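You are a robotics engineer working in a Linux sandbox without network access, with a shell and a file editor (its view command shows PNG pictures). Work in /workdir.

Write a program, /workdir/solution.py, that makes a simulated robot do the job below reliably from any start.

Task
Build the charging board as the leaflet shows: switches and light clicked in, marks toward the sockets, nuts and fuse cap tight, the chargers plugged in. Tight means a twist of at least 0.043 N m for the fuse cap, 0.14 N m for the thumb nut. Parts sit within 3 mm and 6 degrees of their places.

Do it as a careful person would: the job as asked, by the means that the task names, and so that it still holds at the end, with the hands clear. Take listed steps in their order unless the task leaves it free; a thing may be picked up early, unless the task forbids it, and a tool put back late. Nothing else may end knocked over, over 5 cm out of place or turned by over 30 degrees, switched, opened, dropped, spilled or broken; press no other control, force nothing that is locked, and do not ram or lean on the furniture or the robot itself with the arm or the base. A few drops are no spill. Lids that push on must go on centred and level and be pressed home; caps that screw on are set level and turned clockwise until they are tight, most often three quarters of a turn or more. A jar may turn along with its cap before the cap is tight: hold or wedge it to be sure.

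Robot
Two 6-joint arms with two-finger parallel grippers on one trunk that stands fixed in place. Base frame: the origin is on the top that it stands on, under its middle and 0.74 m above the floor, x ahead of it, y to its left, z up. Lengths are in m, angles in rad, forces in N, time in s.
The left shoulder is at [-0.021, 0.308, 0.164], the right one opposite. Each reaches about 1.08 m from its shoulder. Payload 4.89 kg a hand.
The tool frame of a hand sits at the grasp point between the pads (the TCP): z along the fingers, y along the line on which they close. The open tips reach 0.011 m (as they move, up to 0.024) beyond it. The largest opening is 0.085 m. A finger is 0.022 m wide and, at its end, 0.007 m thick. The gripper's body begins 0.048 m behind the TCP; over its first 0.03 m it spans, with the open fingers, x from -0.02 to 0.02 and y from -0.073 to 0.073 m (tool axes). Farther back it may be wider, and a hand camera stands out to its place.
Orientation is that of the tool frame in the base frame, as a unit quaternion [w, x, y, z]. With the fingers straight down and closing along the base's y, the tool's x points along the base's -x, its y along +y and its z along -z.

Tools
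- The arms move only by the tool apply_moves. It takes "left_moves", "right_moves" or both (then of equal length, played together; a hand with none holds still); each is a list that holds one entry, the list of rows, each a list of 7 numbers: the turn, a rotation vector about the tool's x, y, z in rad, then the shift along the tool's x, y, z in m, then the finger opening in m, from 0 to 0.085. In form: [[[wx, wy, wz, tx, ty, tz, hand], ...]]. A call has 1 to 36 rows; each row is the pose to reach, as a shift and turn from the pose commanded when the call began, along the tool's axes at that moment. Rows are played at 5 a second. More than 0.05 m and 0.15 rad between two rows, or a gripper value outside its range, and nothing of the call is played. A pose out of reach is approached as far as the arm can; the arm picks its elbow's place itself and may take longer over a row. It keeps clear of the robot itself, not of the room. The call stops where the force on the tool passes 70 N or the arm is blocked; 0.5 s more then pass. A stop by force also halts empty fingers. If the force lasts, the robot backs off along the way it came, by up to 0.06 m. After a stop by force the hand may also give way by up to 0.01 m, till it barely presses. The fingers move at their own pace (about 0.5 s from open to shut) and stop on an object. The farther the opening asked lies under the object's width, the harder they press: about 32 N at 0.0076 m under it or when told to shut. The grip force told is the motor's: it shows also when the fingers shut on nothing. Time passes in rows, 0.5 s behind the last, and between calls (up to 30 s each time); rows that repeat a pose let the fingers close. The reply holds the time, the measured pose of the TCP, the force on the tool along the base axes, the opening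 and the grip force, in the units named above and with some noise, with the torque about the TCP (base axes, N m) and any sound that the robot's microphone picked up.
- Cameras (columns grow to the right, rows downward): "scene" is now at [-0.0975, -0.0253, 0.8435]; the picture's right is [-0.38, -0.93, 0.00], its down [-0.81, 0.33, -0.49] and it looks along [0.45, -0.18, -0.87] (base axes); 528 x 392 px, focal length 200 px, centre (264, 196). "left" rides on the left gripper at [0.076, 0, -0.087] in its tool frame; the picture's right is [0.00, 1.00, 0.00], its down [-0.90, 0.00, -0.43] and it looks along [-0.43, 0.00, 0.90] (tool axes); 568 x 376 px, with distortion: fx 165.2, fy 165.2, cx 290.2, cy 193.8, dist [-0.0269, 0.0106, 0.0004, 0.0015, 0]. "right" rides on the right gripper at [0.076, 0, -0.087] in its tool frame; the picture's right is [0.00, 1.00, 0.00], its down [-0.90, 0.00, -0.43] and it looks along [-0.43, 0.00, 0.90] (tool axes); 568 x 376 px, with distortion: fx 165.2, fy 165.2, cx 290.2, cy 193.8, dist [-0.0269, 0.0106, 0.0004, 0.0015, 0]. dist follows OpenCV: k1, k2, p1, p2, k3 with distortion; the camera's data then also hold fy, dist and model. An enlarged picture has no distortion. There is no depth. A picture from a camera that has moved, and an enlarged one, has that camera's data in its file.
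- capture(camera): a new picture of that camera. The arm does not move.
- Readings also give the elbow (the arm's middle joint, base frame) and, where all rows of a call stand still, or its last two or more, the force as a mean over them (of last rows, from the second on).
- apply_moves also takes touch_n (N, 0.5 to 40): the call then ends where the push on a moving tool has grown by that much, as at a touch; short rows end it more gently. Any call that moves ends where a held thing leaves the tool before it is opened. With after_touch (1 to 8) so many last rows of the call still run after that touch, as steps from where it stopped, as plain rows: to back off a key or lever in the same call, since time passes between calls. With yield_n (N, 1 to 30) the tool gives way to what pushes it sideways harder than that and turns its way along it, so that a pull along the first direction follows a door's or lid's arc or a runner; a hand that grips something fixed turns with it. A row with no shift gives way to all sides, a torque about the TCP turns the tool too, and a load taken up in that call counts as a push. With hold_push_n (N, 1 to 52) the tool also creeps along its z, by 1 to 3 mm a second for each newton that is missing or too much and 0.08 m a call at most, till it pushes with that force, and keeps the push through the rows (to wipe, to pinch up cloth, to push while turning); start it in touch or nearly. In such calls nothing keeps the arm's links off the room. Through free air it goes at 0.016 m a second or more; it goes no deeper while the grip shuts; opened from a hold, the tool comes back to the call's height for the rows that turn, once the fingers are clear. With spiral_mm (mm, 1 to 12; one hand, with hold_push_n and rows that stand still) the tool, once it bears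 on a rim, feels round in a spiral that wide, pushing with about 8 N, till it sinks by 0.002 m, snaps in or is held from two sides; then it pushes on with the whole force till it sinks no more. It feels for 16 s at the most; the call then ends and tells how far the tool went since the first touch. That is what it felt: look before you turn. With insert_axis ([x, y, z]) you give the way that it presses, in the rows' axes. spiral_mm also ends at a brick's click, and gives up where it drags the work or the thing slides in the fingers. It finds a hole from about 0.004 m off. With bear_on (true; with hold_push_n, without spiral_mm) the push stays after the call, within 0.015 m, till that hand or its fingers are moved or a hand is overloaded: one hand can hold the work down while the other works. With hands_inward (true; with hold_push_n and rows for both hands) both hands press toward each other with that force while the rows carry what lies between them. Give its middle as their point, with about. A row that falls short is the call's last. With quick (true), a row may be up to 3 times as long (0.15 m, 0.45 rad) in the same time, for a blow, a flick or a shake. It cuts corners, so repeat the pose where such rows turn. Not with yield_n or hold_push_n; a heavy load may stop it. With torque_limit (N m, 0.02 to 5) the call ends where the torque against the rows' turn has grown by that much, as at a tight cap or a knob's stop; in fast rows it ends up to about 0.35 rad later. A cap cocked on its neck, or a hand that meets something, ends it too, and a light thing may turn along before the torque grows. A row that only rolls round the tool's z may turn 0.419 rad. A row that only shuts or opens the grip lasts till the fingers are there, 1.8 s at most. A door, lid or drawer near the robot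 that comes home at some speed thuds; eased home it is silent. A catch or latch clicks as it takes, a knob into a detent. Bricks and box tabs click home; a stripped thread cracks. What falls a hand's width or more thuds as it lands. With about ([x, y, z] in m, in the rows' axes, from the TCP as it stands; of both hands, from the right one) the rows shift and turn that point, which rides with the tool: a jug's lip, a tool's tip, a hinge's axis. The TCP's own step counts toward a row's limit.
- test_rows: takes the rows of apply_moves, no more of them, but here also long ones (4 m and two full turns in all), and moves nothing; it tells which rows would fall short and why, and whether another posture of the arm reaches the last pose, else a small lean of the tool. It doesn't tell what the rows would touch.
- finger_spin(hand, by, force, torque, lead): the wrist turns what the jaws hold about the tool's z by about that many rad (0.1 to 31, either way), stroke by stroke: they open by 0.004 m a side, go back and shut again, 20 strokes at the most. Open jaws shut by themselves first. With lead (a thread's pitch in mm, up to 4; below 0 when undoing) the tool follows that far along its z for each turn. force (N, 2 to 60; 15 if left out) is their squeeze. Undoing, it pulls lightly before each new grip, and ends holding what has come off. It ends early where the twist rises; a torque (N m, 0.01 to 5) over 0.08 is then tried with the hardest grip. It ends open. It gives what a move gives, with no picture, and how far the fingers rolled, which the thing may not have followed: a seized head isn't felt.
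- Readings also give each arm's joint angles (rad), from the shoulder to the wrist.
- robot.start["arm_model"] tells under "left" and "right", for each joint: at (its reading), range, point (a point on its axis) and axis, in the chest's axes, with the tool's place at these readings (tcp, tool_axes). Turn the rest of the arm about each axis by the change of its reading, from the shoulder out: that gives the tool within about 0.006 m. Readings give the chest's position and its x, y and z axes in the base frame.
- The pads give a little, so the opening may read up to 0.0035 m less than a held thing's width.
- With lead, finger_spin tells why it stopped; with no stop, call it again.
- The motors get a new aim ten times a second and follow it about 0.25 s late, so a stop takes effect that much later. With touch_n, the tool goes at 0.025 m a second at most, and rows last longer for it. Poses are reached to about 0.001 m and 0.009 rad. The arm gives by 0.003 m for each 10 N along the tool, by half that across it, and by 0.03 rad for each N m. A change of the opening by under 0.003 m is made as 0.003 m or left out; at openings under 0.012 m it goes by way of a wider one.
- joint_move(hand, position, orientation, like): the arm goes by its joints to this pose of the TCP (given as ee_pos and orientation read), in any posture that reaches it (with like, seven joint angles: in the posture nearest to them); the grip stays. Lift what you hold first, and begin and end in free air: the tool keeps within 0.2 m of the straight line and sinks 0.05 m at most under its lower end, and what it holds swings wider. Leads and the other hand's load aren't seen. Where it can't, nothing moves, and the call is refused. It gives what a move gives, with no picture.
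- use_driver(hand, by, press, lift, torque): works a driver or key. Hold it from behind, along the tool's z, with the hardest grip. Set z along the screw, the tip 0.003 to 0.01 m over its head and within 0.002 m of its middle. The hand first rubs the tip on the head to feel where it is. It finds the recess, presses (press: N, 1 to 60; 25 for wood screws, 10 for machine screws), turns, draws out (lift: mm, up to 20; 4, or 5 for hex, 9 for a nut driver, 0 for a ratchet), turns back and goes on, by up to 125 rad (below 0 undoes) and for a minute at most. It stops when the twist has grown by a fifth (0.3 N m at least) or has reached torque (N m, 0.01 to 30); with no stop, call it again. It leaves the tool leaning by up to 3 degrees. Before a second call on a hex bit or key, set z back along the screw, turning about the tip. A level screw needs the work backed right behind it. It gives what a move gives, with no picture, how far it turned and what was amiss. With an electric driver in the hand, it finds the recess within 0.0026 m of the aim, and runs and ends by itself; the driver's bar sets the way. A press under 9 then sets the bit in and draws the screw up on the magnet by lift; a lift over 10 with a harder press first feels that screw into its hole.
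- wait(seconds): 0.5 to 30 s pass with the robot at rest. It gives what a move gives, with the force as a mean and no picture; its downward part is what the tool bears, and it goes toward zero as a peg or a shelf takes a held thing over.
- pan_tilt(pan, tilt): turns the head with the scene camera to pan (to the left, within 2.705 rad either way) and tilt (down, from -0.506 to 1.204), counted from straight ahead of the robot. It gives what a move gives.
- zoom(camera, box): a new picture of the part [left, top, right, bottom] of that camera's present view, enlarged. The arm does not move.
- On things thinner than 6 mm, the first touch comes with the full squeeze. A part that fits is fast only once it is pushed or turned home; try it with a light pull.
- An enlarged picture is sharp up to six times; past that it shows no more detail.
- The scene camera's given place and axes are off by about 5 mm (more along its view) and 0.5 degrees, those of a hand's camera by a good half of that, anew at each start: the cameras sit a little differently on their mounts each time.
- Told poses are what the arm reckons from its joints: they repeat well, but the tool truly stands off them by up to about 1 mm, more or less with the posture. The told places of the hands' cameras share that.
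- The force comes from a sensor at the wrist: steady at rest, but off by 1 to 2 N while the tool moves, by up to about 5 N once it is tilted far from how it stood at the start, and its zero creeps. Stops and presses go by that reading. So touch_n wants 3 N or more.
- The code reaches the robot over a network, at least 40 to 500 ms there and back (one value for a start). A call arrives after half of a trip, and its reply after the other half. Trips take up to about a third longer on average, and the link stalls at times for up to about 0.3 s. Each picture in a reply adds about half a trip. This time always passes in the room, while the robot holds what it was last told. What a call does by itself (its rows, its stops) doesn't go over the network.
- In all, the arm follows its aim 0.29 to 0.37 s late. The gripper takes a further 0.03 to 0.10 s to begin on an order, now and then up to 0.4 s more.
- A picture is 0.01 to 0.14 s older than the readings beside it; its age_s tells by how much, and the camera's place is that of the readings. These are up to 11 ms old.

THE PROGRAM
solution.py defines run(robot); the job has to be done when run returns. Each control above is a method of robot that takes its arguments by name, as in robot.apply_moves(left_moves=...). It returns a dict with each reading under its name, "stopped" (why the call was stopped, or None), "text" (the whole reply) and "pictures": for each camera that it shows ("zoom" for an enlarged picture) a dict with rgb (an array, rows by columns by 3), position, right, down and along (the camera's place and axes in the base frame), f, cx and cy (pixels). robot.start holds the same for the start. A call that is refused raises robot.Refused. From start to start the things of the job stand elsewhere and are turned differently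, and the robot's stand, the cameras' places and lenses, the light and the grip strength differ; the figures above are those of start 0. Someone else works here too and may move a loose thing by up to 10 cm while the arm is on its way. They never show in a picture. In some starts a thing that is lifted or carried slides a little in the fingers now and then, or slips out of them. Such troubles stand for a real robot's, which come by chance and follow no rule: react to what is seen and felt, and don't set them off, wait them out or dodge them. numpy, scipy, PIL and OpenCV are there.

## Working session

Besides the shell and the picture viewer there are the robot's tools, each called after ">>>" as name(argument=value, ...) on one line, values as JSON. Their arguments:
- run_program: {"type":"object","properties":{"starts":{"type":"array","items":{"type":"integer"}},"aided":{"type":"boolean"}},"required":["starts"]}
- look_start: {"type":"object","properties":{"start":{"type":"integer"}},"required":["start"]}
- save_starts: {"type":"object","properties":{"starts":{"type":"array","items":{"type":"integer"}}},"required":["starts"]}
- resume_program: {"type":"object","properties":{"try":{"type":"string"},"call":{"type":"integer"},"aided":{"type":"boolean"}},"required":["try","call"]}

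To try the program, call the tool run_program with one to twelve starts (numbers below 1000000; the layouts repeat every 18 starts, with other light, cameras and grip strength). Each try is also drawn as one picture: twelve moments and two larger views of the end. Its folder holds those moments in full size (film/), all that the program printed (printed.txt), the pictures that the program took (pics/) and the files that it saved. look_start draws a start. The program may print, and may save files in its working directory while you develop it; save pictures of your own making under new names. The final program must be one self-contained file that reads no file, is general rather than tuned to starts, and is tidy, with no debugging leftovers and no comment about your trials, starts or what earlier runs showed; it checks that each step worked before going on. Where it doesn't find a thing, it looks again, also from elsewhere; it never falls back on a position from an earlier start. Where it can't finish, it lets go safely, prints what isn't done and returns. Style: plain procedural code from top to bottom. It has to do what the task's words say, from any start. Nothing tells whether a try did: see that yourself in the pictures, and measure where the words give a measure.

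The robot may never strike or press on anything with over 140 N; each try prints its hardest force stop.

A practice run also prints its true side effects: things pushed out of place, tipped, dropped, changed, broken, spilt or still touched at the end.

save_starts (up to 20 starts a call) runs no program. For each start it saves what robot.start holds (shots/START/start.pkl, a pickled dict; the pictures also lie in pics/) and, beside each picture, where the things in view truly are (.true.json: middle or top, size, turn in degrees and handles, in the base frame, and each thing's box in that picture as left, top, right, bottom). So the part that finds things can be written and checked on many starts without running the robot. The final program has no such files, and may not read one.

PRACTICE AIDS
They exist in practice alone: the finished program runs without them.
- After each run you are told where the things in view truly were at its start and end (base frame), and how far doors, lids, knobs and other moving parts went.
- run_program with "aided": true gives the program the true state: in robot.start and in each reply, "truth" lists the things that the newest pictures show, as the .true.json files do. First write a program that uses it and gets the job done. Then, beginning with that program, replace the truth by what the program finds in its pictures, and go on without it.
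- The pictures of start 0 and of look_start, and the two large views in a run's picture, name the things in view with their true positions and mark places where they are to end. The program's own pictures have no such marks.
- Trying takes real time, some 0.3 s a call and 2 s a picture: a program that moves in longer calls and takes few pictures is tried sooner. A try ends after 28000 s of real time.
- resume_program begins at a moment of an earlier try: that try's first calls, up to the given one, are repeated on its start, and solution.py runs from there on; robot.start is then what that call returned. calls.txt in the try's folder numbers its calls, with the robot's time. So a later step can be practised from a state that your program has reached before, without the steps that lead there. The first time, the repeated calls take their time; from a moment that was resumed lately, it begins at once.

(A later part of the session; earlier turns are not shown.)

>>> run_program(starts=[66,67,72,75], aided=true)

```text
start 66: the program ran to its end; ended at 1471 s after 741 calls; force stops 0; side effects: none; picture: runs/028_start66/film.png
truly, at the start (base frame, m): charging board base middle [0.219, -0.186, 0.026], turned -43.0 degrees; socket module middle [-0.013, 0.134, 0.015], turned -17.0 degrees; socket module middle [0.002, -0.22, 0.015], turned 37.0 degrees; socket module middle [0.088, 0.254, 0.015], turned -24.0 degrees; socket module middle [0.121, 0.046, 0.015], turned -15.0 degrees; board cover middle [0.341, -0.083, 0.011], turned -45.0 degrees; fuse middle [0.266, -0.402, 0.017], turned -61.0 degrees; small switch middle [-0.098, 0.101, 0.011], turned -160.0 degrees; small switch middle [0.106, -0.289, 0.011], turned -110.0 degrees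; small switch middle [0.235, 0.201, 0.011], turned 53.0 degrees; small switch middle [-0.134, -0.198, 0.011], turned 138.0 degrees; main switch middle [0.188, 0.122, 0.017], turned 52.0 degrees; pilot light middle [0.332, -0.434, 0.007], turned -116.0 degrees; thumb nut middle [0.189, -0.332, 0.009], turned 73.0 degrees; thumb nut middle [0.48, -0.293, 0.009], turned -163.0 degrees; fuse cap middle [0.544, -0.245, 0.01], turned 16.0 degrees
truly, at the end (base frame, m): charging board base middle [0.218, -0.186, 0.026], turned -43.0 degrees; socket module middle [0.283, -0.201, 0.033], turned -43.0 degrees; socket module middle [0.328, -0.242, 0.033], turned -43.0 degrees; board cover middle [0.217, -0.184, 0.047], turned -43.0 degrees; fuse middle [0.155, -0.082, 0.045], turned -42.0 degrees; small switch middle [0.28, -0.294, 0.035], turned -43.0 degrees; small switch middle [0.148, -0.171, 0.035], turned -43.0 degrees; small switch middle [0.236, -0.253, 0.035], turned -43.0 degrees; small switch middle [0.192, -0.212, 0.035], turned -43.0 degrees; main switch middle [0.11, -0.136, 0.035], turned -43.0 degrees; pilot light middle [0.104, -0.024, 0.007], turned -133.0 degrees; thumb nut middle [0.103, -0.074, 0.059], turned 85.0 degrees; thumb nut middle [0.331, -0.296, 0.059], turned -156.0 degrees; fuse cap middle [0.155, -0.083, 0.055], turned 4.0 degrees; phone charger middle [0.328, -0.242, 0.054], turned -43.0 degrees; phone charger middle [0.283, -0.201, 0.054], turned -43.0 degrees
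socket at (-60, 33) mm
socket at (0, 33) mm
socket at (60, 33) mm
socket at (120, 33) mm
  trouble: injected drop
main switch at (-112, -37) mm
  trouble: the fingers missed the main switch
  trouble: the main switch is not where it was seen
small switch at (-60, -37) mm
small switch at (0, -37) mm
small switch at (60, -37) mm
small switch at (120, -37) mm
pilot light at (-157, -45) mm
  trouble: injected drop
  trouble: no grip is free on the pilot light
  trouble: no grip is free on the pilot light
  trouble: no grip is free on the pilot light
  trouble: no grip is free on the pilot light
FAILED ('pilot light', (-157, -45, 18))
cover at (0, 0) mm
thumb nut at (-159, 4) mm
thumb nut at (159, -4) mm
fuse at (-115, 33) mm
  trouble: the fuse is not where it was seen
fuse cap at (-115, 33) mm
white charger at (-60, 33) mm
black charger at (0, 33) mm
black charger at (60, 33) mm
  trouble: injected drop
white charger at (120, 33) mm

start 67: the program ran to its end; ended at 1307 s after 661 calls; force stops 0; side effects: none; picture: runs/028_start67/film.png
truly, at the start (base frame, m): charging board base middle [0.365, -0.344, 0.026], turned -45.0 degrees; socket module middle [0.263, 0.026, 0.015], turned -99.0 degrees; socket module middle [0.08, -0.227, 0.015], turned -7.0 degrees; socket module middle [0.208, -0.145, 0.015], turned -91.0 degrees; socket module middle [0.196, -0.365, 0.015], turned 47.0 degrees; board cover middle [0.482, -0.225, 0.011], turned -45.0 degrees; fuse middle [0.554, -0.517, 0.017], turned -53.0 degrees; small switch middle [0.267, -0.097, 0.011], turned 164.0 degrees; small switch middle [0.209, -0.043, 0.011], turned 49.0 degrees; small switch middle [0.125, -0.115, 0.011], turned 41.0 degrees; small switch middle [0.357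, -0.045, 0.011], turned -56.0 degrees; main switch middle [0.089, -0.038, 0.017], turned 0.0 degrees; pilot light middle [0.337, -0.496, 0.007], turned 93.0 degrees; thumb nut middle [0.695, -0.289, 0.009], turned -18.0 degrees; thumb nut middle [0.517, -0.565, 0.009], turned 175.0 degrees; fuse cap middle [0.303, -0.545, 0.01], turned 44.0 degrees
truly, at the end (base frame, m): charging board base middle [0.365, -0.344, 0.026], turned -45.0 degrees; socket module middle [0.473, -0.404, 0.033], turned -45.0 degrees; socket module middle [0.431, -0.362, 0.033], turned -45.0 degrees; socket module middle [0.388, -0.32, 0.033], turned -45.0 degrees; socket module middle [0.345, -0.277, 0.033], turned -45.0 degrees; board cover middle [0.364, -0.343, 0.047], turned -44.0 degrees; fuse middle [0.306, -0.239, 0.045], turned 15.0 degrees; small switch middle [0.295, -0.327, 0.035], turned -44.0 degrees; small switch middle [0.381, -0.412, 0.035], turned -45.0 degrees; small switch middle [0.423, -0.454, 0.035], turned -44.0 degrees; small switch middle [0.338, -0.369, 0.035], turned -45.0 degrees; main switch middle [0.258, -0.291, 0.035], turned -45.0 degrees; pilot light middle [0.221, -0.265, 0.035], turned 168.0 degrees; thumb nut middle [0.474, -0.458, 0.059], turned -52.0 degrees; thumb nut middle [0.254, -0.228, 0.059], turned -127.0 degrees; fuse cap middle [0.305, -0.239, 0.055], turned 126.0 degrees
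socket at (-60, 33) mm
  trouble: injected drop
socket at (0, 33) mm
socket at (60, 33) mm
socket at (120, 33) mm
main switch at (-112, -37) mm
small switch at (-60, -37) mm
small switch at (0, -37) mm
small switch at (60, -37) mm
  trouble: it does not go in
  trouble: it does not go in
  trouble: the fingers missed the small switch
small switch at (120, -37) mm
  trouble: the small switch is not where it was seen
pilot light at (-157, -45) mm
cover at (0, 0) mm
thumb nut at (-159, 4) mm
thumb nut at (159, -4) mm
fuse at (-115, 33) mm
  trouble: the fuse is not where it was seen
fuse cap at (-115, 33) mm
white charger at (-60, 33) mm
black charger at (0, 33) mm
black charger at (60, 33) mm
white charger at (120, 33) mm

start 72: the program ran to its end; ended at 2031 s after 973 calls; force stops 0; side effects: none; picture: runs/028_start72/film.png
truly, at the start (base frame, m): charging board base middle [0.365, -0.344, 0.026], turned -45.0 degrees; socket module middle [0.052, -0.138, 0.015], turned -174.0 degrees; socket module middle [0.158, -0.352, 0.015], turned -29.0 degrees; socket module middle [0.2, -0.199, 0.015], turned -44.0 degrees; socket module middle [0.401, 0.077, 0.015], turned -58.0 degrees; board cover middle [0.488, -0.205, 0.011], turned -47.0 degrees; fuse middle [0.523, -0.504, 0.017], turned -39.0 degrees; small switch middle [0.262, -0.4, 0.011], turned 94.0 degrees; small switch middle [0.212, -0.02, 0.011], turned 30.0 degrees; small switch middle [0.305, -0.024, 0.011], turned 60.0 degrees; small switch middle [0.246, -0.116, 0.011], turned 49.0 degrees; main switch middle [0.102, -0.226, 0.017], turned 100.0 degrees; pilot light middle [0.693, -0.33, 0.007], turned -102.0 degrees; thumb nut middle [0.503, -0.559, 0.009], turned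 123.0 degrees; thumb nut middle [0.381, -0.501, 0.009], turned 57.0 degrees; fuse cap middle [0.647, -0.394, 0.01], turned 29.0 degrees
truly, at the end (base frame, m): charging board base middle [0.365, -0.344, 0.026], turned -45.0 degrees; socket module middle [0.431, -0.362, 0.033], turned -45.0 degrees; socket module middle [0.346, -0.277, 0.033], turned -45.0 degrees; socket module middle [0.473, -0.405, 0.033], turned -45.0 degrees; board cover middle [0.364, -0.343, 0.047], turned -45.0 degrees; fuse middle [0.306, -0.239, 0.045], turned 16.0 degrees; small switch middle [0.296, -0.327, 0.035], turned -45.0 degrees; small switch middle [0.423, -0.454, 0.035], turned -45.0 degrees; small switch middle [0.381, -0.412, 0.035], turned -45.0 degrees; small switch middle [0.338, -0.369, 0.035], turned -45.0 degrees; main switch middle [0.259, -0.29, 0.035], turned -45.0 degrees; pilot light middle [0.221, -0.264, 0.035], turned 143.0 degrees; thumb nut middle [0.474, -0.458, 0.059], turned 127.0 degrees; thumb nut middle [0.255, -0.228, 0.053], turned -169.0 degrees; fuse cap middle [0.306, -0.238, 0.055], turned 39.0 degrees; phone charger middle [0.473, -0.405, 0.054], turned -45.0 degrees
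socket at (-60, 33) mm
socket at (0, 33) mm
  trouble: injected drop
  trouble: the right arm did not arrive: stopped in row 5 (right hand): the held thing left the tool; the commanded pose is now the measured one
socket at (60, 33) mm
socket at (120, 33) mm
main switch at (-112, -37) mm
  trouble: injected drop
small switch at (-60, -37) mm
small switch at (0, -37) mm
small switch at (60, -37) mm
small switch at (120, -37) mm
pilot light at (-157, -45) mm
  trouble: injected drop
cover at (0, 0) mm
  trouble: injected drop
thumb nut at (-159, 4) mm
  trouble: injected drop
thumb nut at (159, -4) mm
fuse at (-115, 33) mm
  trouble: the fuse is not where it was seen
fuse cap at (-115, 33) mm
  trouble: injected drop
  trouble: no grip is free on the fuse cap
  trouble: no grip is free on the fuse cap
white charger at (-60, 33) mm
black charger at (0, 33) mm
  trouble: injected drop
black charger at (60, 33) mm
  trouble: injected drop
  trouble: the resting place is taken
white charger at (120, 33) mm
  trouble: injected drop

start 75: the program ran to its end; ended at 1427 s after 789 calls; force stops 0; side effects: none; picture: runs/028_start75/film.png
truly, at the start (base frame, m): charging board base middle [0.372, -0.353, 0.026], turned -43.0 degrees; socket module middle [0.157, -0.345, 0.015], turned -100.0 degrees; socket module middle [0.236, 0.064, 0.015], turned 53.0 degrees; socket module middle [0.095, -0.289, 0.015], turned -18.0 degrees; socket module middle [0.265, 0.149, 0.015], turned -59.0 degrees; board cover middle [0.482, -0.225, 0.011], turned -45.0 degrees; small switch middle [0.187, -0.194, 0.011], turned -116.0 degrees; small switch middle [0.339, -0.032, 0.011], turned -8.0 degrees; small switch middle [0.309, -0.081, 0.011], turned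 73.0 degrees; small switch middle [0.083, -0.193, 0.011], turned -40.0 degrees; main switch middle [0.102, -0.009, 0.017], turned -169.0 degrees; pilot light middle [0.606, -0.403, 0.007], turned 32.0 degrees; thumb nut middle [0.635, -0.451, 0.009], turned -173.0 degrees; thumb nut middle [0.692, -0.38, 0.009], turned 159.0 degrees; fuse cap middle [0.248, -0.405, 0.01], turned 128.0 degrees; phone charger middle [0.532, -0.71, 0.021], turned 60.0 degrees
truly, at the end (base frame, m): charging board base middle [0.372, -0.353, 0.026], turned -43.0 degrees; socket module middle [0.394, -0.328, 0.033], turned -43.0 degrees; socket module middle [0.482, -0.41, 0.033], turned -43.0 degrees; socket module middle [0.35, -0.288, 0.033], turned -43.0 degrees; socket module middle [0.438, -0.369, 0.033], turned -43.0 degrees; board cover middle [0.372, -0.353, 0.047], turned -43.0 degrees; small switch middle [0.302, -0.339, 0.035], turned -43.0 degrees; small switch middle [0.39, -0.421, 0.035], turned -43.0 degrees; small switch middle [0.346, -0.38, 0.035], turned -42.0 degrees; small switch middle [0.434, -0.461, 0.035], turned -43.0 degrees; main switch middle [0.264, -0.304, 0.035], turned -43.0 degrees; pilot light middle [0.226, -0.279, 0.035], turned 134.0 degrees; thumb nut middle [0.257, -0.242, 0.059], turned -149.0 degrees; thumb nut middle [0.485, -0.464, 0.059], turned 163.0 degrees; fuse cap middle [0.309, -0.25, 0.055], turned 147.0 degrees; phone charger middle [0.35, -0.288, 0.054], turned -43.0 degrees
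socket at (-60, 33) mm
  trouble: injected drop
socket at (0, 33) mm
  trouble: the views of the board do not agree
  trouble: the views of the board do not agree
socket at (60, 33) mm
  trouble: injected drop
socket at (120, 33) mm
main switch at (-112, -37) mm
small switch at (-60, -37) mm
small switch at (0, -37) mm
  trouble: injected drop
small switch at (60, -37) mm
small switch at (120, -37) mm
pilot light at (-157, -45) mm
cover at (0, 0) mm
  trouble: injected drop
thumb nut at (-159, 4) mm
  trouble: the resting place is taken
  trouble: the resting place is taken
thumb nut at (159, -4) mm
fuse at (-115, 33) mm
  trouble: the fuse is not where it was seen
fuse cap at (-115, 33) mm
white charger at (-60, 33) mm
black charger at (0, 33) mm
  trouble: injected drop
black charger at (60, 33) mm
white charger at (120, 33) mm
```

```bash
cd /workdir; grep -E "leant|was blocked|CRASH" runs/028*/log.txt | cut -c1-300; grep -n -E "INJECTED|trouble|FAILED" runs/028_start66/log.txt | cut -c1-200; awk '/STEP 9 /,/STEP 10 /' runs/028_start66/log.txt | grep -v -E "test_rows|zoom|capture" | cut -c1-220
```

```text
164:    INJECTED DROP socket [0.12  0.033 0.091]
167:    PRINT   trouble: injected drop
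216:    PRINT   trouble: the fingers missed the main switch
224:    PRINT   trouble: the main switch is not where it was seen
268:    INJECTED MOVE base true [ 217.64 -184.96    0.  ] rot [  0.     0.   -42.95] by -0.0319268764595176 -0.04016439400533512
573:    INJECTED DROP pilot light [-0.1782  0.0403  0.0951]
576:    PRINT   trouble: injected drop
590:    PRINT   trouble: no grip is free on the pilot light
612:    PRINT   trouble: no grip is free on the pilot light
619:    PRINT   trouble: no grip is free on the pilot light
626:    PRINT   trouble: no grip is free on the pilot light
627:    PRINT FAILED ('pilot light', (-157, -45, 18))
660:    INJECTED MOVE base true [ 216.89 -184.87    0.  ] rot [  0.    0.  -42.9] by 0.025983314404397537 -0.07119287799435585
768:    PRINT   trouble: the fuse is not where it was seen
980:    INJECTED DROP black charger [0.1891 0.0332 0.106 ]
983:    PRINT   trouble: injected drop
    STEP 9 ('pilot light', (-157, -45, 18))
    CHECKPOINT 9 call 364
    PRINT pilot light at (-157, -45) mm
    plan pilot light [ 0.3327 -0.4338  0.0069] 1.3s ('right', [0.18, 0.08, 0.0], 'tilt 38', 'up then 1', 'w 14 o 30 cost 6.1')
[366] t=782.6 real=1109 apply_moves {'right_moves': 13} p=[ 0.3372 -0.4243  0.0989] F=[-0.7, -0.8, 1.3] M=[0.19, -0.09, 0.03] o=0.0447 g=0.1  
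    inspect pilot light True at [ 0.3311 -0.4341  0.0069] up [1. 0. 0.] moved [ 0.   -1.28 -1.  ] rot [-0.01  0.   -0.  ] sup 0.98
    plan pilot light [ 0.3311 -0.4341  0.0069] 1.2s ('right', [0.18, 0.08, 0.0], 'tilt 38', 'up then 1', 'w 14 o 30 cost 4.8')
[369] t=788.9 real=1115 apply_moves {'right_moves': 7, 'touch_n': 5.0} p=[ 0.337  -0.4245  0.0291] F=[-0.5, -1.3, 1.3] M=[0.26, -0.07, -0.01] o=0.0299 g=0.0  
[370] t=790.0 real=1116 apply_moves {'right_moves': 1} p=[ 0.337  -0.4245  0.0291] F=[-0.2, -1.3, 1.5] M=[0.28, -0.05, -0.03] o=0.014 g=35.2  
    took pilot light in hand [-0.21  0.64  0.27] rot [ 0.01 -0.01  0.03] sup 0.89 TRUE d=[ 0.4 -0.6 -0.1] z=[0.0, 0.015] tilt=90
[373] t=796.1 real=1122 apply_moves {'right_moves': 23} p=[0.1884 0.0578 0.107 ] F=[0.7, -0.4, 1.4] M=[-0.1, -0.04, 0.11] o=0.014 g=34.4  
    sight pilot light in hand [ 0.08  0.02 -0.  ] rot [0.01 0.01 0.04] sup 0.98 
[375] t=801.0 real=1126 apply_moves {'right_moves': 7, 'touch_n': 3.0} p=[0.1894 0.059  0.0285] F=[0.2, 0.1, 1.7] M=[-0.07, -0.08, 0.05] o=0.014 g=34.7 STOP stopped in row 7 (right hand): the force on the tool changed by
    off [0.41 1.22 0.34] rot [0.14 0.08 0.38]
[376] t=802.2 real=1127 apply_moves {'right_moves': 1} p=[0.1893 0.059  0.0284] F=[0.0, -0.1, 1.3] M=[-0.1, -0.09, 0.05] o=0.0255 g=0.0  
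[377] t=803.6 real=1128 apply_moves {'right_moves': 3} p=[0.1893 0.059  0.0735] F=[0.0, -0.6, 0.7] M=[0.0, -0.06, 0.01] o=0.026 g=0.1  
    plan pilot light [0.18   0.08   0.0175] 0.1s ('right', 'FINAL', 'tilt 0', 'up then 1', 'w 14 o 30 cost 6.1')
[379] t=806.3 real=1130 apply_moves {'left_moves': 7} p=[ 0.4378 -0.0009  0.5004] F=[-0.7, 0.0, -0.4] M=[-0.02, -0.1, -0.02] o=0.0499 g=0.0  
[381] t=810.4 real=1132 apply_moves {'right_moves': 16} p=[0.1801 0.0802 0.0972] F=[-0.8, -1.6, 0.7] M=[0.23, -0.12, 0.02] o=0.0447 g=0.0  
    inspect pilot light True at [0.1796 0.0802 0.0174] up [0. 0. 1.] moved [-0.32 -0.28 -0.  ] rot [ 0.    0.   -2.42] sup 1.00
    plan pilot light [0.1796 0.0802 0.0174] 0.1s ('right', 'FINAL', 'tilt 0', 'up then 1', 'w 14 o 30 cost 4.9')
[384] t=814.8 real=1136 apply_moves {'right_moves': 6, 'touch_n': 5.0} p=[0.1797 0.0803 0.0462] F=[-0.3, -1.0, 0.9] M=[0.15, -0.07, 0.03] o=0.0299 g=0.1  
[385] t=816.0 real=1137 apply_moves {'right_moves': 1} p=[0.1797 0.0803 0.0463] F=[-0.1, -1.1, 1.3] M=[0.18, -0.04, 0.02] o=0.014 g=34.7  
    took pilot light in hand [-0.13  0.78 -0.19] rot [-0.01  0.03 -0.  ] sup 0.99 TRUE d=[ 1.1 -0.9  0.5] z=[0.0, 0.035] tilt=1
[388] t=819.1 real=1141 apply_moves {'right_moves': 9} p=[ 0.1146 -0.0355  0.1232] F=[0.0, -1.2, 0.4] M=[0.16, 0.01, 0.0] o=0.014 g=34.6  
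    INJECTED DROP pilot light [-0.1782  0.0403  0.0951]
[389] t=820.3 real=1142 apply_moves {'right_moves': 1} p=[ 0.1149 -0.0351  0.1233] F=[0.0, -0.9, 0.5] M=[0.13, 0.01, 0.0] o=0.0335 g=0.0  
[390] t=821.5 real=1143 apply_moves {'right_moves': 1} p=[ 0.1149 -0.0351  0.1233] F=[0.2, -0.7, 0.4] M=[0.1, 0.03, 0.0] o=0.0 g=28.4  
    PRINT   trouble: injected drop
[391] t=822.7 real=1144 apply_moves {'right_moves': 1} p=[ 0.1149 -0.0351  0.1233] F=[0.1, -0.8, 0.3] M=[0.12, 0.02, 0.0] o=0.026 g=0.1  
[392] t=824.1 real=1145 apply_moves {'right_moves': 3} p=[ 0.1147 -0.0356  0.1685] F=[-0.3, -1.4, 0.4] M=[0.2, -0.04, 0.02] o=0.026 g=0.1  
[394] t=826.2 real=1147 apply_moves {'right_moves': 2} p=[ 0.1149 -0.0337  0.16  ] F=[-0.5, -1.1, 0.3] M=[0.14, -0.07, 0.02] o=0.0853 g=0.2  
    found []
    plan pilot light [ 0.1074 -0.0252 -0.0009] 1.4s None
[398] t=836.4 real=1162 apply_moves {'right_moves': 6} p=[ 0.1071 -0.0248  0.1287] F=[-0.2, -1.5, 1.5] M=[0.23, -0.04, 0.04] o=0.0853 g=0.0  
    inspect pilot light True at [ 0.1154 -0.0338 -0.0009] up [1.  0.  0.2] moved [-1.57  0.18 23.34] rot [-168.92   53.63    4.38] sup 1.00
    plan pilot light [ 0.1154 -0.0338 -0.0009] 0.8s None
    PRINT   trouble: no grip is free on the pilot light
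[400] t=843.6 real=1173 pan_tilt {'pan': -0.2980237393919315, 'tilt': 1.2}   
[402] t=845.7 real=1175 apply_moves {'left_moves': 5} p=[0.3144 0.0838 0.4997] F=[-0.4, -0.1, -0.3] M=[0.0, -0.07, -0.01] o=0.0499 g=0.1  
[404] t=849.6 real=1178 apply_moves {'right_moves': 14} p=[ 0.4241 -0.2111  0.5011] F=[-0.2, -1.4, 0.1] M=[0.18, -0.04, 0.02] o=0.0853 g=0.2  
    survey missing {}
    plan pilot light [ 0.1154 -0.0338 -0.0009] 0.8s None
[415] t=857.5 real=1189 apply_moves {'left_moves': 11} p=[ 0.1162 -0.0336  0.129 ] F=[-0.3, 0.0, 0.0] M=[-0.01, -0.03, 0.01] o=0.0853 g=0.0  
    inspect pilot light True at [ 0.1057 -0.0248  0.0069] up [1. 0. 0.] moved [ 7.09  0.1  22.71] rot [-178.26   -3.32  -13.42] sup 1.00
    plan pilot light [ 0.1057 -0.0248  0.0069] 0.6s None
    PRINT   trouble: no grip is free on the pilot light
    plan pilot light [ 0.1057 -0.0248  0.0069] 0.6s None
[418] t=861.1 real=1193 apply_moves {'left_moves': 2} p=[ 0.1045 -0.0245  0.1372] F=[-0.1, -0.3, -0.2] M=[0.03, -0.03, 0.0] o=0.0853 g=0.1  
    inspect pilot light True at [ 0.1056 -0.0246  0.0069] up [1. 0. 0.] moved [0.   0.09 0.16] rot [ 0.07 -0.    0.  ] sup 0.96
    plan pilot light [ 0.1056 -0.0246  0.0069] 0.6s None
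    PRINT   trouble: no grip is free on the pilot light
    plan pilot light [ 0.1056 -0.0246  0.0069] 0.6s None
[421] t=864.8 real=1198 apply_moves {'left_moves': 2} p=[ 0.1046 -0.0245  0.1371] F=[0.0, -0.3, -0.3] M=[0.04, -0.01, 0.0] o=0.0853 g=0.1  
    inspect pilot light True at [ 0.1056 -0.0247  0.0069] up [1. 0. 0.] moved [ 0.    0.02 -0.06] rot [0.16 0.   0.  ] sup 1.00
    plan pilot light [ 0.1056 -0.0247  0.0069] 0.6s None
    PRINT   trouble: no grip is free on the pilot light
    PRINT FAILED ('pilot light', (-157, -45, 18))
    STEP 10 ('cover', (0, 0, 43))
```

```bash
cd /workdir && grep -n -E "INJECTED|trouble|FAILED" runs/028_start67/log.txt | cut -c1-200; awk '/STEP 7 /,/STEP 9 /' runs/028_start67/log.txt | grep -v -E "test_rows|zoom|capture" | cut -c1-250
```

```text
79:    INJECTED DROP socket [-0.1459  0.0454  0.0916]
82:    PRINT   trouble: injected drop
362:    INJECTED MOVE base true [ 364.13 -342.95    0.  ] rot [  0.     0.   -45.05] by -0.04850326466761222 0.07335137344744971
422:    PRINT   trouble: it does not go in
484:    PRINT   trouble: it does not go in
515:    PRINT   trouble: the fingers missed the small switch
553:    PRINT   trouble: the small switch is not where it was seen
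631:    INJECTED MOVE cover true [ 480.83 -224.93    0.  ] rot [  0.    0.  -45.1] by -0.027959274732263346 -0.031396051442880775
694:    INJECTED MOVE base true [ 364.28 -343.33    0.  ] rot [  0.     0.   -45.14] by -0.04902859287142112 -0.024075127552173885
726:    INJECTED MOVE stand true [ 554.21 -517.17   -0.  ] rot [ 0.    0.   37.34] by 0.0007925798482736712 -0.06319616304695269
737:    PRINT   trouble: the fuse is not where it was seen
    STEP 7 ('small switch', (60, -37, 18))
    CHECKPOINT 7 call 243
    PRINT small switch at (60, -37) mm
    plan small switch [ 0.2084 -0.0439  0.011 ] 1.4s ('right', [0.26, -0.04, 0.0], 'tilt 45', 'up then 1', 'w 38 o 54 cost 3.6')
[245] t=475.5 real=701 apply_moves {'right_moves': 12} p=[ 0.2178 -0.0404  0.0956] F=[-1.9, 0.7, -3.7] M=[-0.25, 0.19, 0.09] o=0.0535 g=0.1  
    inspect small switch True at [ 0.2086 -0.0438  0.011 ] up [1. 0. 0.] moved [ 0.   -0.05  0.26] rot [-0.03 -0.   -0.  ] sup 0.92
    plan small switch [ 0.2086 -0.0438  0.011 ] 1.4s ('right', [0.26, -0.04, 0.0], 'tilt 45', 'up then 1', 'w 38 o 54 cost 1.9')
[248] t=482.6 real=707 apply_moves {'right_moves': 7, 'touch_n': 5.0} p=[ 0.2183 -0.0394  0.0266] F=[-2.4, 0.9, -3.3] M=[-0.25, 0.12, 0.11] o=0.0535 g=0.1  
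[249] t=484.6 real=709 apply_moves {'right_moves': 1} p=[ 0.2184 -0.0394  0.0268] F=[-2.4, 1.4, -3.1] M=[-0.28, 0.11, 0.15] o=0.038 g=42.7  
    took small switch in hand [-0.01 -0.24  0.17] rot [ 0.01 -0.01 -0.03] sup 0.87 TRUE d=[ 0.5 -0.1 -0.5] z=[0.0, 0.022] tilt=90
[252] t=491.0 real=715 apply_moves {'right_moves': 22} p=[ 0.2483 -0.0517  0.1065] F=[-0.3, -1.5, 2.4] M=[0.03, 0.09, 0.2] o=0.038 g=42.3  
    sight small switch in hand [-0.23  0.08  0.01] rot [ 0.01 -0.   -0.02] sup 0.86 
[254] t=496.3 real=721 apply_moves {'right_moves': 7, 'touch_n': 3.0} p=[ 0.2476 -0.0507  0.0277] F=[0.6, -0.5, 3.8] M=[-0.04, 0.18, 0.17] o=0.038 g=43.0 STOP stopped in row 7 (right hand): the force on the tool changed by as much as was asked; the c
    off [-0.08 -0.87  0.51] rot [ 0.13 -0.15 -0.37]
[255] t=497.7 real=722 apply_moves {'right_moves': 1} p=[ 0.2476 -0.0507  0.0276] F=[0.5, -0.4, 3.0] M=[-0.08, 0.21, 0.17] o=0.0495 g=0.1  
[256] t=499.2 real=723 apply_moves {'right_moves': 3} p=[ 0.2478 -0.0506  0.0727] F=[1.0, -0.3, 2.3] M=[-0.06, 0.21, 0.19] o=0.0495 g=0.0  
    plan small switch [ 0.26  -0.04   0.017] 0.1s ('right', 'FINAL', 'tilt 0', 'up then 1', 'w 38 o 54 cost 9.8')
[258] t=502.9 real=726 apply_moves {'right_moves': 11} p=[ 0.26   -0.0403  0.1038] F=[-1.5, -0.3, -0.5] M=[0.05, -0.23, 0.0] o=0.0535 g=0.0  
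    inspect small switch True at [ 0.2594 -0.0399  0.017 ] up [0. 0. 1.] moved [ 0.33 -0.5   0.  ] rot [ 0.    0.   -0.44] sup 1.00
    plan small switch [ 0.2594 -0.0399  0.017 ] 0.1s ('right', 'FINAL', 'tilt 0', 'up then 1', 'w 38 o 54 cost 9.2')
[261] t=508.5 real=730 apply_moves {'right_moves': 7, 'touch_n': 5.0} p=[ 0.2594 -0.0391  0.0436] F=[-1.0, 0.2, 1.1] M=[-0.01, -0.15, 0.0] o=0.0535 g=0.0  
[262] t=510.5 real=732 apply_moves {'right_moves': 1} p=[ 0.2595 -0.039   0.0439] F=[-1.2, -0.3, 3.4] M=[0.01, -0.14, 0.0] o=0.038 g=43.2  
    took small switch in hand [ 0.17 -0.26  0.04] rot [-0.02 -0.07 -0.08] sup 0.92 TRUE d=[-0.4  0.8 -0.2] z=[0.0, 0.034] tilt=0
[265] t=516.5 real=740 apply_moves {'right_moves': 20} p=[ 0.3347 -0.3369  0.1193] F=[-1.0, 0.3, -1.0] M=[-0.04, -0.16, -0.02] o=0.038 g=42.7  
    sight small switch in hand [-0.19  0.    0.01] rot [0.01 0.02 0.01] sup 0.88 carrier moved [ 26.08 -18.66   0.  ] rot [ 0.   0.  -2.4] sup 0.69
[268] t=526.9 real=761 apply_moves {'right_moves': 5, 'touch_n': 5.0} p=[ 0.3374 -0.3689  0.0958] F=[-1.5, 0.2, 1.3] M=[-0.04, -0.33, 0.01] o=0.038 g=43.1 STOP stopped in row 4 (right hand): the force on the tool changed by as much as was asked; the 
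    off [-1.24 -0.06 33.86] rot [ 0.03 -0.05  0.1 ]
    sight small switch in hand [0.   0.   0.02] rot [-0.   -0.05 -0.01] sup 1.00 carrier moved [-0.07  0.23  0.  ] rot [ 0.    0.   -0.09] sup 0.99
[270] t=529.2 real=766 apply_moves {'right_moves': 4, 'touch_n': 4.0} p=[ 0.3373 -0.3688  0.0958] F=[-1.2, 0.3, 0.0] M=[-0.05, -0.23, 0.01] o=0.038 g=42.2 STOP stopped in row 2 (right hand): the force on the tool changed by as much as was asked; the 
    off [-1.29 -0.2  33.84] rot [ 0.03 -0.01  0.2 ]
[271] t=530.3 real=768 apply_moves {'right_moves': 1} p=[ 0.3374 -0.3686  0.0996] F=[-1.2, -0.4, -0.8] M=[0.04, -0.17, -0.01] o=0.038 g=41.9  
[272] t=532.0 real=770 apply_moves {'right_moves': 3, 'touch_n': 5.0} p=[ 0.3386 -0.3699  0.0956] F=[-1.1, 1.1, 0.5] M=[-0.13, -0.24, 0.0] o=0.038 g=43.1 STOP stopped in row 2 (right hand): the force on the tool changed by as much as was asked; the c
    off [ 0.4  -0.06 33.64] rot [ 0.03 -0.01 -0.27]
    sight small switch in hand [ 0.09 -0.01  0.02] rot [-0.   -0.05  0.01] sup 1.00 carrier moved [ 0.08 -0.18  0.  ] rot [0.   0.   0.02] sup 0.99
[274] t=534.2 real=774 apply_moves {'right_moves': 4, 'touch_n': 4.0} p=[ 0.3377 -0.3693  0.0959] F=[-0.7, 0.2, -0.1] M=[-0.02, -0.13, 0.01] o=0.038 g=42.3 STOP stopped in row 2 (right hand): the force on the tool changed by as much as was asked; the
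    off [-0.7  -0.1  33.93] rot [0.02 0.04 0.17]
[275] t=535.3 real=775 apply_moves {'right_moves': 1} p=[ 0.3378 -0.3693  0.0998] F=[-1.8, 0.0, -1.0] M=[0.02, -0.26, -0.01] o=0.038 g=43.2  
[276] t=537.0 real=777 apply_moves {'right_moves': 3, 'touch_n': 5.0} p=[ 0.3377 -0.3695  0.0957] F=[-0.7, 0.5, 0.7] M=[-0.07, -0.2, -0.01] o=0.038 g=42.4 STOP stopped in row 2 (right hand): the force on the tool changed by as much as was asked; the 
    off [-0.56 -0.25 33.73] rot [0.02 0.04 0.17]
    sight small switch in hand [0.   0.   0.01] rot [ 0.01 -0.04 -0.  ] sup 1.00 carrier moved [-0.25 -0.1   0.  ] rot [0.   0.   0.01] sup 0.99
[278] t=539.2 real=782 apply_moves {'right_moves': 4, 'touch_n': 4.0} p=[ 0.3379 -0.369   0.0956] F=[-1.2, 0.2, 0.1] M=[-0.01, -0.22, 0.0] o=0.038 g=42.7 STOP stopped in row 2 (right hand): the force on the tool changed by as much as was asked; the c
    off [-0.55  0.34 33.61] rot [ 0.03  0.08 -0.35]
[279] t=540.4 real=783 apply_moves {'right_moves': 1} p=[ 0.3378 -0.3687  0.0996] F=[-2.0, -0.3, -0.4] M=[0.05, -0.3, -0.01] o=0.038 g=42.9  
    PRINT   trouble: it does not go in
[281] t=545.1 real=790 apply_moves {'right_moves': 17} p=[ 0.259  -0.0397  0.1227] F=[-1.0, -0.9, -1.1] M=[0.14, -0.15, 0.0] o=0.038 g=42.0  
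[282] t=549.8 real=795 apply_moves {'right_moves': 7, 'touch_n': 3.0} p=[ 0.2593 -0.0395  0.044 ] F=[-1.7, 0.6, -0.2] M=[-0.07, -0.27, 0.0] o=0.038 g=42.6 STOP stopped in row 7 (right hand): the force on the tool changed by as much as was asked; the 
    off [-289.03  177.26  -17.99] rot [ -0.1    0.06 -90.25]
[283] t=551.1 real=796 apply_moves {'right_moves': 1} p=[ 0.2594 -0.0395  0.0439] F=[-1.6, 0.7, -0.6] M=[-0.09, -0.26, 0.0] o=0.0495 g=0.1  
[284] t=552.8 real=798 apply_moves {'right_moves': 3} p=[ 0.2594 -0.0397  0.089 ] F=[-0.6, 0.6, -2.0] M=[-0.12, -0.09, -0.01] o=0.0495 g=0.0  
    plan small switch [ 0.1251 -0.1156  0.011 ] 1.4s ('right', [0.34, -0.04, 0.0], 'tilt 45', 'up then 1', 'w 38 o 54 cost 3.0')
[286] t=557.6 real=802 apply_moves {'right_moves': 11} p=[ 0.1348 -0.1127  0.0972] F=[-2.3, 1.8, -3.8] M=[-0.3, 0.19, 0.2] o=0.0535 g=0.0  
    inspect small switch True at [ 0.1244 -0.1156  0.011 ] up [1. 0. 0.] moved [ 0.   -0.29 -0.71] rot [-0.23  0.   -0.  ] sup 0.91
    plan small switch [ 0.1244 -0.1156  0.011 ] 1.4s ('right', [0.34, -0.04, 0.0], 'tilt 45', 'up then 1', 'w 38 o 54 cost 2.3')
[289] t=564.8 real=809 apply_moves {'right_moves': 7, 'touch_n': 5.0} p=[ 0.1348 -0.1126  0.0264] F=[-3.2, 0.9, -3.6] M=[-0.23, 0.06, 0.12] o=0.0535 g=0.0  
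[290] t=567.2 real=811 apply_moves {'right_moves': 1} p=[ 0.1349 -0.1126  0.0266] F=[-3.3, 1.2, -3.8] M=[-0.27, 0.11, 0.16] o=0.038 g=42.2  
    took small switch in hand [ 0.15 -0.23  0.11] rot [ 0.01 -0.   -0.05] sup 0.84 TRUE d=[ 0.2  0.6 -0.5] z=[0.0, 0.022] tilt=90
[293] t=573.4 real=818 apply_moves {'right_moves': 21} p=[ 0.3245 -0.0407  0.1064] F=[-0.5, -2.7, 0.7] M=[0.3, -0.05, 0.29] o=0.038 g=42.7  
    sight small switch in hand [-0.26  0.03  0.01] rot [ 0.    0.01 -0.02] sup 0.95 
[295] t=578.6 real=824 apply_moves {'right_moves': 7, 'touch_n': 3.0} p=[ 0.3233 -0.0397  0.0276] F=[-0.2, -2.2, 2.8] M=[0.3, 0.05, 0.28] o=0.038 g=42.6 STOP stopped in row 7 (right hand): the force on the tool changed by as much as was asked; the co
    off [ 0.34 -0.    0.41] rot [ 0.12  0.02 -0.11]
[296] t=579.9 real=825 apply_moves {'right_moves': 1} p=[ 0.3233 -0.0397  0.0275] F=[-0.5, -2.5, 1.8] M=[0.29, 0.06, 0.29] o=0.0495 g=0.0  
[297] t=581.5 real=826 apply_moves {'right_moves': 3} p=[ 0.3231 -0.0396  0.0728] F=[-0.5, -1.5, 1.0] M=[0.22, -0.02, 0.17] o=0.0495 g=0.1  
    plan small switch [ 0.34  -0.04   0.017] 0.1s ('right', 'FINAL', 'tilt 0', 'up then 1', 'w 38 o 54 cost 10.9')
[299] t=585.2 real=829 apply_moves {'right_moves': 11} p=[ 0.3398 -0.0404  0.1047] F=[-1.3, 0.0, -1.4] M=[0.01, -0.18, -0.02] o=0.0535 g=0.0  
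    inspect small switch True at [ 0.3392 -0.0403  0.017 ] up [0. 0. 1.] moved [0.84 0.26 0.  ] rot [ 0.    0.   -0.16] sup 0.99
    plan small switch [ 0.3392 -0.0403  0.017 ] 0.1s ('right', 'FINAL', 'tilt 0', 'up then 1', 'w 38 o 54 cost 10.1')
[302] t=590.7 real=835 apply_moves {'right_moves': 7, 'touch_n': 5.0} p=[ 0.3393 -0.0399  0.0433] F=[-1.0, 0.0, 0.4] M=[0.01, -0.15, 0.01] o=0.0535 g=0.0  
[303] t=592.7 real=837 apply_moves {'right_moves': 1} p=[ 0.3393 -0.0399  0.0435] F=[-1.1, 0.0, 0.4] M=[0.03, -0.17, 0.01] o=0.038 g=42.7  
    took small switch in hand [-0.44 -0.29 -0.36] rot [ 0.02 -0.08  0.03] sup 0.91 TRUE d=[-0.4  0.   0. ] z=[0.0, 0.034] tilt=0
[306] t=600.0 real=847 apply_moves {'right_moves': 26} p=[ 0.3397 -0.3697  0.1186] F=[-1.1, 0.1, -1.1] M=[0.0, -0.17, 0.01] o=0.038 g=42.4  
    sight small switch in hand [-0.11  0.04  0.01] rot [-0.02 -0.04  0.04] sup 0.96 carrier moved [0.33 0.26 0.  ] rot [0.   0.   0.03] sup 1.00
[308] t=603.2 real=851 apply_moves {'right_moves': 4, 'touch_n': 5.0} p=[ 0.3377 -0.3698  0.095 ] F=[-0.7, -0.1, -0.1] M=[0.01, -0.22, -0.02] o=0.038 g=42.7 STOP stopped in row 3 (right hand): the force on the tool changed by as much as was asked; th
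    off [-0.8  -0.54 33.45] rot [ 0.18 -0.3  -0.36]
    sight small switch in hand [-0.06  0.    0.01] rot [-0.01 -0.01 -0.02] sup 1.00 carrier moved [-0.18 -0.27  0.  ] rot [0.   0.   0.01] sup 0.99
[310] t=605.4 real=856 apply_moves {'right_moves': 4, 'touch_n': 4.0} p=[ 0.3379 -0.3695  0.0948] F=[-1.4, -0.2, -0.1] M=[0.0, -0.26, 0.0] o=0.038 g=42.8 STOP stopped in row 2 (right hand): the force on the tool changed by as much as was asked; the c
    off [-1.   -0.5  33.24] rot [-0.58  0.01 -0.25]
[311] t=606.5 real=857 apply_moves {'right_moves': 1} p=[ 0.3383 -0.3686  0.0988] F=[-2.1, 0.2, -1.8] M=[-0.01, -0.31, 0.0] o=0.038 g=43.2  
[312] t=608.2 real=859 apply_moves {'right_moves': 3, 'touch_n': 5.0} p=[ 0.339  -0.3707  0.0952] F=[-1.4, 0.1, 0.5] M=[0.04, -0.28, 0.0] o=0.038 g=42.4 STOP stopped in row 2 (right hand): the force on the tool changed by as much as was asked; the co
    off [ 0.46 -0.17 33.65] rot [-0.05  0.23  0.27]
    sight small switch in hand [ 0.01 -0.02  0.01] rot [-0.    0.   -0.01] sup 1.00 carrier moved [0.22 0.35 0.  ] rot [ 0.    0.   -0.02] sup 0.99
[314] t=610.4 real=864 apply_moves {'right_moves': 4, 'touch_n': 4.0} p=[ 0.3377 -0.3697  0.0951] F=[-0.9, 0.4, -0.1] M=[-0.05, -0.2, 0.0] o=0.038 g=42.5 STOP stopped in row 2 (right hand): the force on the tool changed by as much as was asked; the c
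    off [-0.95 -0.53 33.54] rot [ 0.17 -0.3  -0.21]
[315] t=611.6 real=866 apply_moves {'right_moves': 1} p=[ 0.3372 -0.3691  0.0989] F=[-1.4, 0.1, -0.8] M=[-0.01, -0.2, -0.01] o=0.038 g=43.0  
[316] t=613.3 real=869 apply_moves {'right_moves': 3, 'touch_n': 5.0} p=[ 0.3393 -0.3703  0.0949] F=[-0.8, 0.5, 1.4] M=[-0.03, -0.22, 0.0] o=0.038 g=42.4 STOP stopped in row 2 (right hand): the force on the tool changed by as much as was asked; the c
    off [ 0.28  0.04 33.34] rot [-0.    0.12  0.41]
    sight small switch in hand [-0.   -0.    0.01] rot [-0.01 -0.   -0.  ] sup 1.00 carrier moved [ 0.01 -0.05  0.  ] rot [0. 0. 0.] sup 0.99
[318] t=615.5 real=873 apply_moves {'right_moves': 4, 'touch_n': 4.0} p=[ 0.3383 -0.3699  0.0952] F=[-0.5, 0.3, -0.2] M=[-0.02, -0.19, -0.01] o=0.038 g=42.8 STOP stopped in row 2 (right hand): the force on the tool changed by as much as was asked; th
    off [-0.72 -0.33 33.63] rot [-0.01  0.13 -0.06]
[319] t=616.7 real=874 apply_moves {'right_moves': 1} p=[ 0.3372 -0.3692  0.0989] F=[-0.8, -0.4, -1.0] M=[0.07, -0.14, -0.02] o=0.038 g=43.1  
    PRINT   trouble: it does not go in
[321] t=622.7 real=882 apply_moves {'right_moves': 23} p=[ 0.3406 -0.0399  0.1228] F=[-1.3, -0.3, -0.8] M=[0.05, -0.2, 0.0] o=0.038 g=43.1  
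[322] t=627.4 real=888 apply_moves {'right_moves': 7, 'touch_n': 3.0} p=[ 0.34   -0.0405  0.0433] F=[-1.0, -0.2, 0.3] M=[0.04, -0.17, 0.0] o=0.038 g=42.2 STOP stopped in row 7 (right hand): the force on the tool changed by as much as was asked; the c
    off [-230.89  233.99  -18.27] rot [   0.55    0.24 -135.03]
[323] t=628.8 real=890 apply_moves {'right_moves': 1} p=[ 0.34   -0.0405  0.0432] F=[-1.0, -0.2, -0.6] M=[0.05, -0.18, 0.0] o=0.0495 g=0.1  
[324] t=630.3 real=891 apply_moves {'right_moves': 3} p=[ 0.3396 -0.0404  0.0881] F=[-2.0, 0.1, -1.7] M=[0.0, -0.31, 0.0] o=0.0495 g=0.0  
[325] t=631.6 real=892 pan_tilt {'pan': -0.42557038286770754, 'tilt': 1.2}   
[327] t=634.3 real=895 apply_moves {'left_moves': 6} p=[0.1903 0.1684 0.4997] F=[-0.5, -0.5, -0.1] M=[0.05, -0.08, 0.02] o=0.0604 g=0.0  
[329] t=638.4 real=898 apply_moves {'right_moves': 13} p=[ 0.3763 -0.1413  0.5004] F=[-1.3, 0.6, -0.6] M=[-0.06, -0.19, -0.03] o=0.0495 g=0.1  
    survey missing {}
    plan small switch [ 0.3408 -0.0408  0.0168] 0.1s ('right', 'FINAL', 'tilt 0', 'up then 1', 'w 22 o 38 cost 12.0')
[338] t=653.2 real=921 apply_moves {'right_moves': 15} p=[ 0.3399 -0.041   0.1052] F=[-1.0, 0.6, 0.1] M=[-0.08, -0.18, 0.0] o=0.0449 g=0.0  
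    inspect small switch True at [ 0.3402 -0.0406  0.017 ] up [0. 0. 1.] moved [ 0.71 -0.21  0.27] rot [ 0.01 -0.47 -0.04] sup 0.99
    plan small switch [ 0.3402 -0.0406  0.017 ] 0.1s ('right', 'FINAL', 'tilt 0', 'up then 1', 'w 22 o 38 cost 10.0')
[341] t=658.7 real=927 apply_moves {'right_moves': 6, 'touch_n': 5.0} p=[ 0.3401 -0.0396  0.0454] F=[-2.0, 0.2, -0.5] M=[-0.02, -0.29, 0.0] o=0.0376 g=0.1  
[342] t=660.1 real=928 apply_moves {'right_moves': 1} p=[ 0.3401 -0.0396  0.0454] F=[-1.9, 0.2, -0.4] M=[-0.02, -0.29, 0.0] o=0.0 g=34.6  
[343] t=661.5 real=929 apply_moves {'right_moves': 1} p=[ 0.34   -0.0396  0.0453] F=[-1.9, 0.2, -0.3] M=[-0.02, -0.3, 0.0] o=0.038 g=0.1  
[344] t=663.0 real=930 apply_moves {'right_moves': 3} p=[ 0.3402 -0.0395  0.0852] F=[-1.3, 0.4, -1.7] M=[-0.05, -0.21, -0.02] o=0.038 g=0.0  
    PRINT   trouble: the fingers missed the small switch
    plan small switch [ 0.2595 -0.0403  0.017 ] 0.1s ('right', 'FINAL', 'tilt 0', 'up then 1', 'w 38 o 54 cost 10.8')
[346] t=666.4 real=933 apply_moves {'right_moves': 10} p=[ 0.259  -0.0401  0.1035] F=[-1.5, 0.2, -1.5] M=[0.0, -0.22, -0.02] o=0.0541 g=0.1  
    inspect small switch True at [ 0.2593 -0.0404  0.017 ] up [0. 0. 1.] moved [ 0.22 -0.07 -0.01] rot [ 0.1   0.03 -0.03] sup 1.00
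    plan small switch [ 0.2593 -0.0404  0.017 ] 0.1s ('right', 'FINAL', 'tilt 0', 'up then 1', 'w 38 o 54 cost 10.0')
[349] t=671.9 real=938 apply_moves {'right_moves': 6, 'touch_n': 5.0} p=[ 0.2594 -0.0397  0.0442] F=[-1.8, 0.2, -0.2] M=[-0.03, -0.27, 0.0] o=0.0541 g=0.0  
[350] t=673.9 real=940 apply_moves {'right_moves': 1} p=[ 0.2595 -0.0396  0.0444] F=[-1.7, 0.3, -0.2] M=[-0.04, -0.26, -0.01] o=0.038 g=42.5  
    took small switch in hand [ 0.09 -0.28  0.54] rot [-0.01 -0.09  0.02] sup 0.95 TRUE d=[-0.6  0.6 -0.1] z=[0.0, 0.034] tilt=0
[353] t=679.8 real=949 apply_moves {'right_moves': 20} p=[ 0.3783 -0.4118  0.1199] F=[-1.4, 0.5, -0.8] M=[-0.06, -0.22, 0.0] o=0.038 g=42.5  
    sight small switch in hand [-0.16  0.02  0.02] rot [-0.01  0.    0.06] sup 0.95 carrier moved [0.99 0.94 0.  ] rot [ 0.    0.   -0.05] sup 1.00
[355] t=683.4 real=954 apply_moves {'right_moves': 4, 'touch_n': 5.0} p=[ 0.3799 -0.4112  0.0834] F=[-1.8, 0.6, 0.1] M=[-0.07, -0.26, 0.0] o=0.038 g=43.1  
    sight small switch in hand [-0.12  0.02  0.  ] rot [ 0.   -0.03 -0.01] sup 1.00 carrier moved [0.34 0.04 0.  ] rot [ 0.    0.   -0.19] sup 1.00
[357] t=685.9 real=959 apply_moves {'right_moves': 4, 'touch_n': 4.0} p=[ 0.38   -0.411   0.0742] F=[-1.1, 1.0, 0.0] M=[-0.11, -0.13, -0.02] o=0.038 g=42.9 STOP stopped in row 3 (right hand): the force on the tool changed by as much as was asked; the
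    off [-1.67  0.12 11.74] rot [-0.12  0.07  0.13]
[358] t=688.9 real=963 apply_moves {'right_moves': 10, 'hold_push_n': np.float64(25.0), 'insert_axis': [-0.0007656432102640169, -0.0018471392331173672, 0.999998000931566]} p=[ 0.38   -0.4111  0.0619] F=[-8.6, 2.0, 23.2] M=[0.2, -0.04, -0.06] o=0.038 
    off [-1.68  0.01 -0.56] rot [-0.17  0.18  0.13]
[359] t=691.1 real=966 apply_moves {'right_moves': 1} p=[ 0.3799 -0.4111  0.0621] F=[-1.7, -0.6, -0.8] M=[0.09, -0.28, 0.0] o=0.0429 g=0.1  
[360] t=692.8 real=967 apply_moves {'right_moves': 3} p=[ 0.3798 -0.4109  0.0986] F=[-2.0, -0.1, -0.7] M=[0.02, -0.29, -0.04] o=0.0429 g=0.0  
[361] t=694.4 real=968 apply_moves {'right_moves': 3} p=[ 0.3798 -0.4112  0.1088] F=[-1.5, 0.4, -2.0] M=[-0.05, -0.21, -0.02] o=0.0597 g=0.0  
    proud small switch -0.2 sup 1.00 TRUE d=[-0.9 -0.2 -0. ] z=[0.018, 0.052] tilt=0
    STEP 8 ('small switch', (120, -37, 18))
    CHECKPOINT 8 call 362
    PRINT small switch at (120, -37) mm
    plan small switch [ 0.3402 -0.0406  0.017 ] 0.1s ('right', 'FINAL', 'tilt 0', 'up then 1', 'w 38 o 54 cost 10.9')
[364] t=698.4 real=973 apply_moves {'right_moves': 10} p=[ 0.3408 -0.0399  0.092 ] F=[-1.6, 0.1, 0.0] M=[0.01, -0.24, 0.01] o=0.0535 g=0.1  
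    inspect small switch False at [ 0.3402 -0.0406  0.017 ] up [0. 0. 1.] moved [0. 0. 0.] rot [0. 0. 0.] sup 0.00
    found [('small switch', [0.321, -0.096, 0.017])]
    PRINT   trouble: the small switch is not where it was seen
    plan small switch [ 0.3211 -0.0956  0.017 ] 0.1s ('right', 'FINAL', 'tilt 0', 'up then 1', 'w 38 o 54 cost 9.2')
[368] t=703.2 real=978 apply_moves {'right_moves': 5} p=[ 0.3204 -0.0943  0.1034] F=[-1.5, 0.6, -0.7] M=[-0.07, -0.22, -0.01] o=0.0535 g=0.1  
    inspect small switch True at [ 0.3217 -0.0957  0.017 ] up [0. 0. 1.] moved [-0.54  0.04  0.  ] rot [0.   0.   0.21] sup 1.00
    plan small switch [ 0.3217 -0.0957  0.017 ] 0.1s ('right', 'FINAL', 'tilt 0', 'up then 1', 'w 38 o 54 cost 9.1')
[371] t=708.8 real=983 apply_moves {'right_moves': 6, 'touch_n': 5.0} p=[ 0.3197 -0.0953  0.044 ] F=[-1.6, 0.2, -0.8] M=[-0.01, -0.24, 0.0] o=0.0535 g=0.1  
[372] t=710.5 real=984 apply_moves {'right_moves': 1} p=[ 0.3198 -0.0952  0.0442] F=[-1.0, 0.4, -0.7] M=[-0.04, -0.15, -0.03] o=0.038 g=43.2  
    took small switch in hand [ 0.61 -0.23  0.32] rot [-0.   -0.06  0.02] sup 0.90 TRUE d=[-0.6  0.5  0.3] z=[0.0, 0.034] tilt=0
[375] t=719.6 real=992 apply_moves {'right_moves': 36} p=[ 0.425  -0.4425  0.1216] F=[-1.6, 0.3, -1.0] M=[-0.03, -0.23, -0.01] o=0.038 g=42.9  
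[376] t=720.9 real=993 apply_moves {'right_moves': 2} p=[ 0.424  -0.455   0.1203] F=[-1.1, 0.2, -0.4] M=[-0.01, -0.16, -0.01] o=0.038 g=42.8  
    sight small switch in hand [-0.05  0.01  0.02] rot [ 0.01 -0.04 -0.01] sup 0.93 carrier moved [-0.33  0.13  0.  ] rot [ 0.    0.   -0.08] sup 1.00
[378] t=724.4 real=997 apply_moves {'right_moves': 4, 'touch_n': 5.0} p=[ 0.4231 -0.4544  0.083 ] F=[-0.5, -0.1, -0.9] M=[0.04, -0.08, 0.0] o=0.038 g=42.7  
    sight small switch in hand [0.02 0.03 0.01] rot [-0.03 -0.04  0.03] sup 0.97 carrier moved [-0.04 -0.13  0.  ] rot [ 0.    0.   -0.09] sup 0.99
[380] t=726.9 real=1001 apply_moves {'right_moves': 4, 'touch_n': 4.0} p=[ 0.4237 -0.4549  0.072 ] F=[-0.3, -0.5, -4.0] M=[0.0, -0.18, 0.0] o=0.038 g=42.8 STOP stopped in row 3 (right hand): the force on the tool changed by as much as was asked; the 
    off [0.66 0.04 9.75] rot [ 0.13 -0.1   0.34]
[381] t=729.9 real=1004 apply_moves {'right_moves': 10, 'hold_push_n': np.float64(25.0), 'insert_axis': [-0.0007614007775880383, -0.0018485451949315894, 0.9999980015727625]} p=[ 0.4238 -0.4548  0.0618] F=[-8.5, 3.0, 24.4] M=[0.13, 0.02, 0.01] o=0.038
    off [ 0.5   0.12 -0.44] rot [0.04 0.11 0.34]
[382] t=732.1 real=1007 apply_moves {'right_moves': 1} p=[ 0.4237 -0.4548  0.062 ] F=[-1.4, -0.2, -0.1] M=[0.02, -0.22, 0.0] o=0.0429 g=0.1  
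[383] t=733.7 real=1008 apply_moves {'right_moves': 3} p=[ 0.4234 -0.4546  0.0981] F=[-1.6, 0.6, -1.1] M=[-0.09, -0.24, -0.03] o=0.0429 g=0.1  
[384] t=735.2 real=1008 apply_moves {'right_moves': 3} p=[ 0.4232 -0.4545  0.108 ] F=[-1.4, -0.3, -1.7] M=[0.05, -0.23, -0.02] o=0.0597 g=0.0  
    proud small switch -0.3 sup 1.00 TRUE d=[-0.   0.1 -0. ] z=[0.018, 0.052] tilt=0
    STEP 9 ('pilot light', (-157, -45, 18))
```

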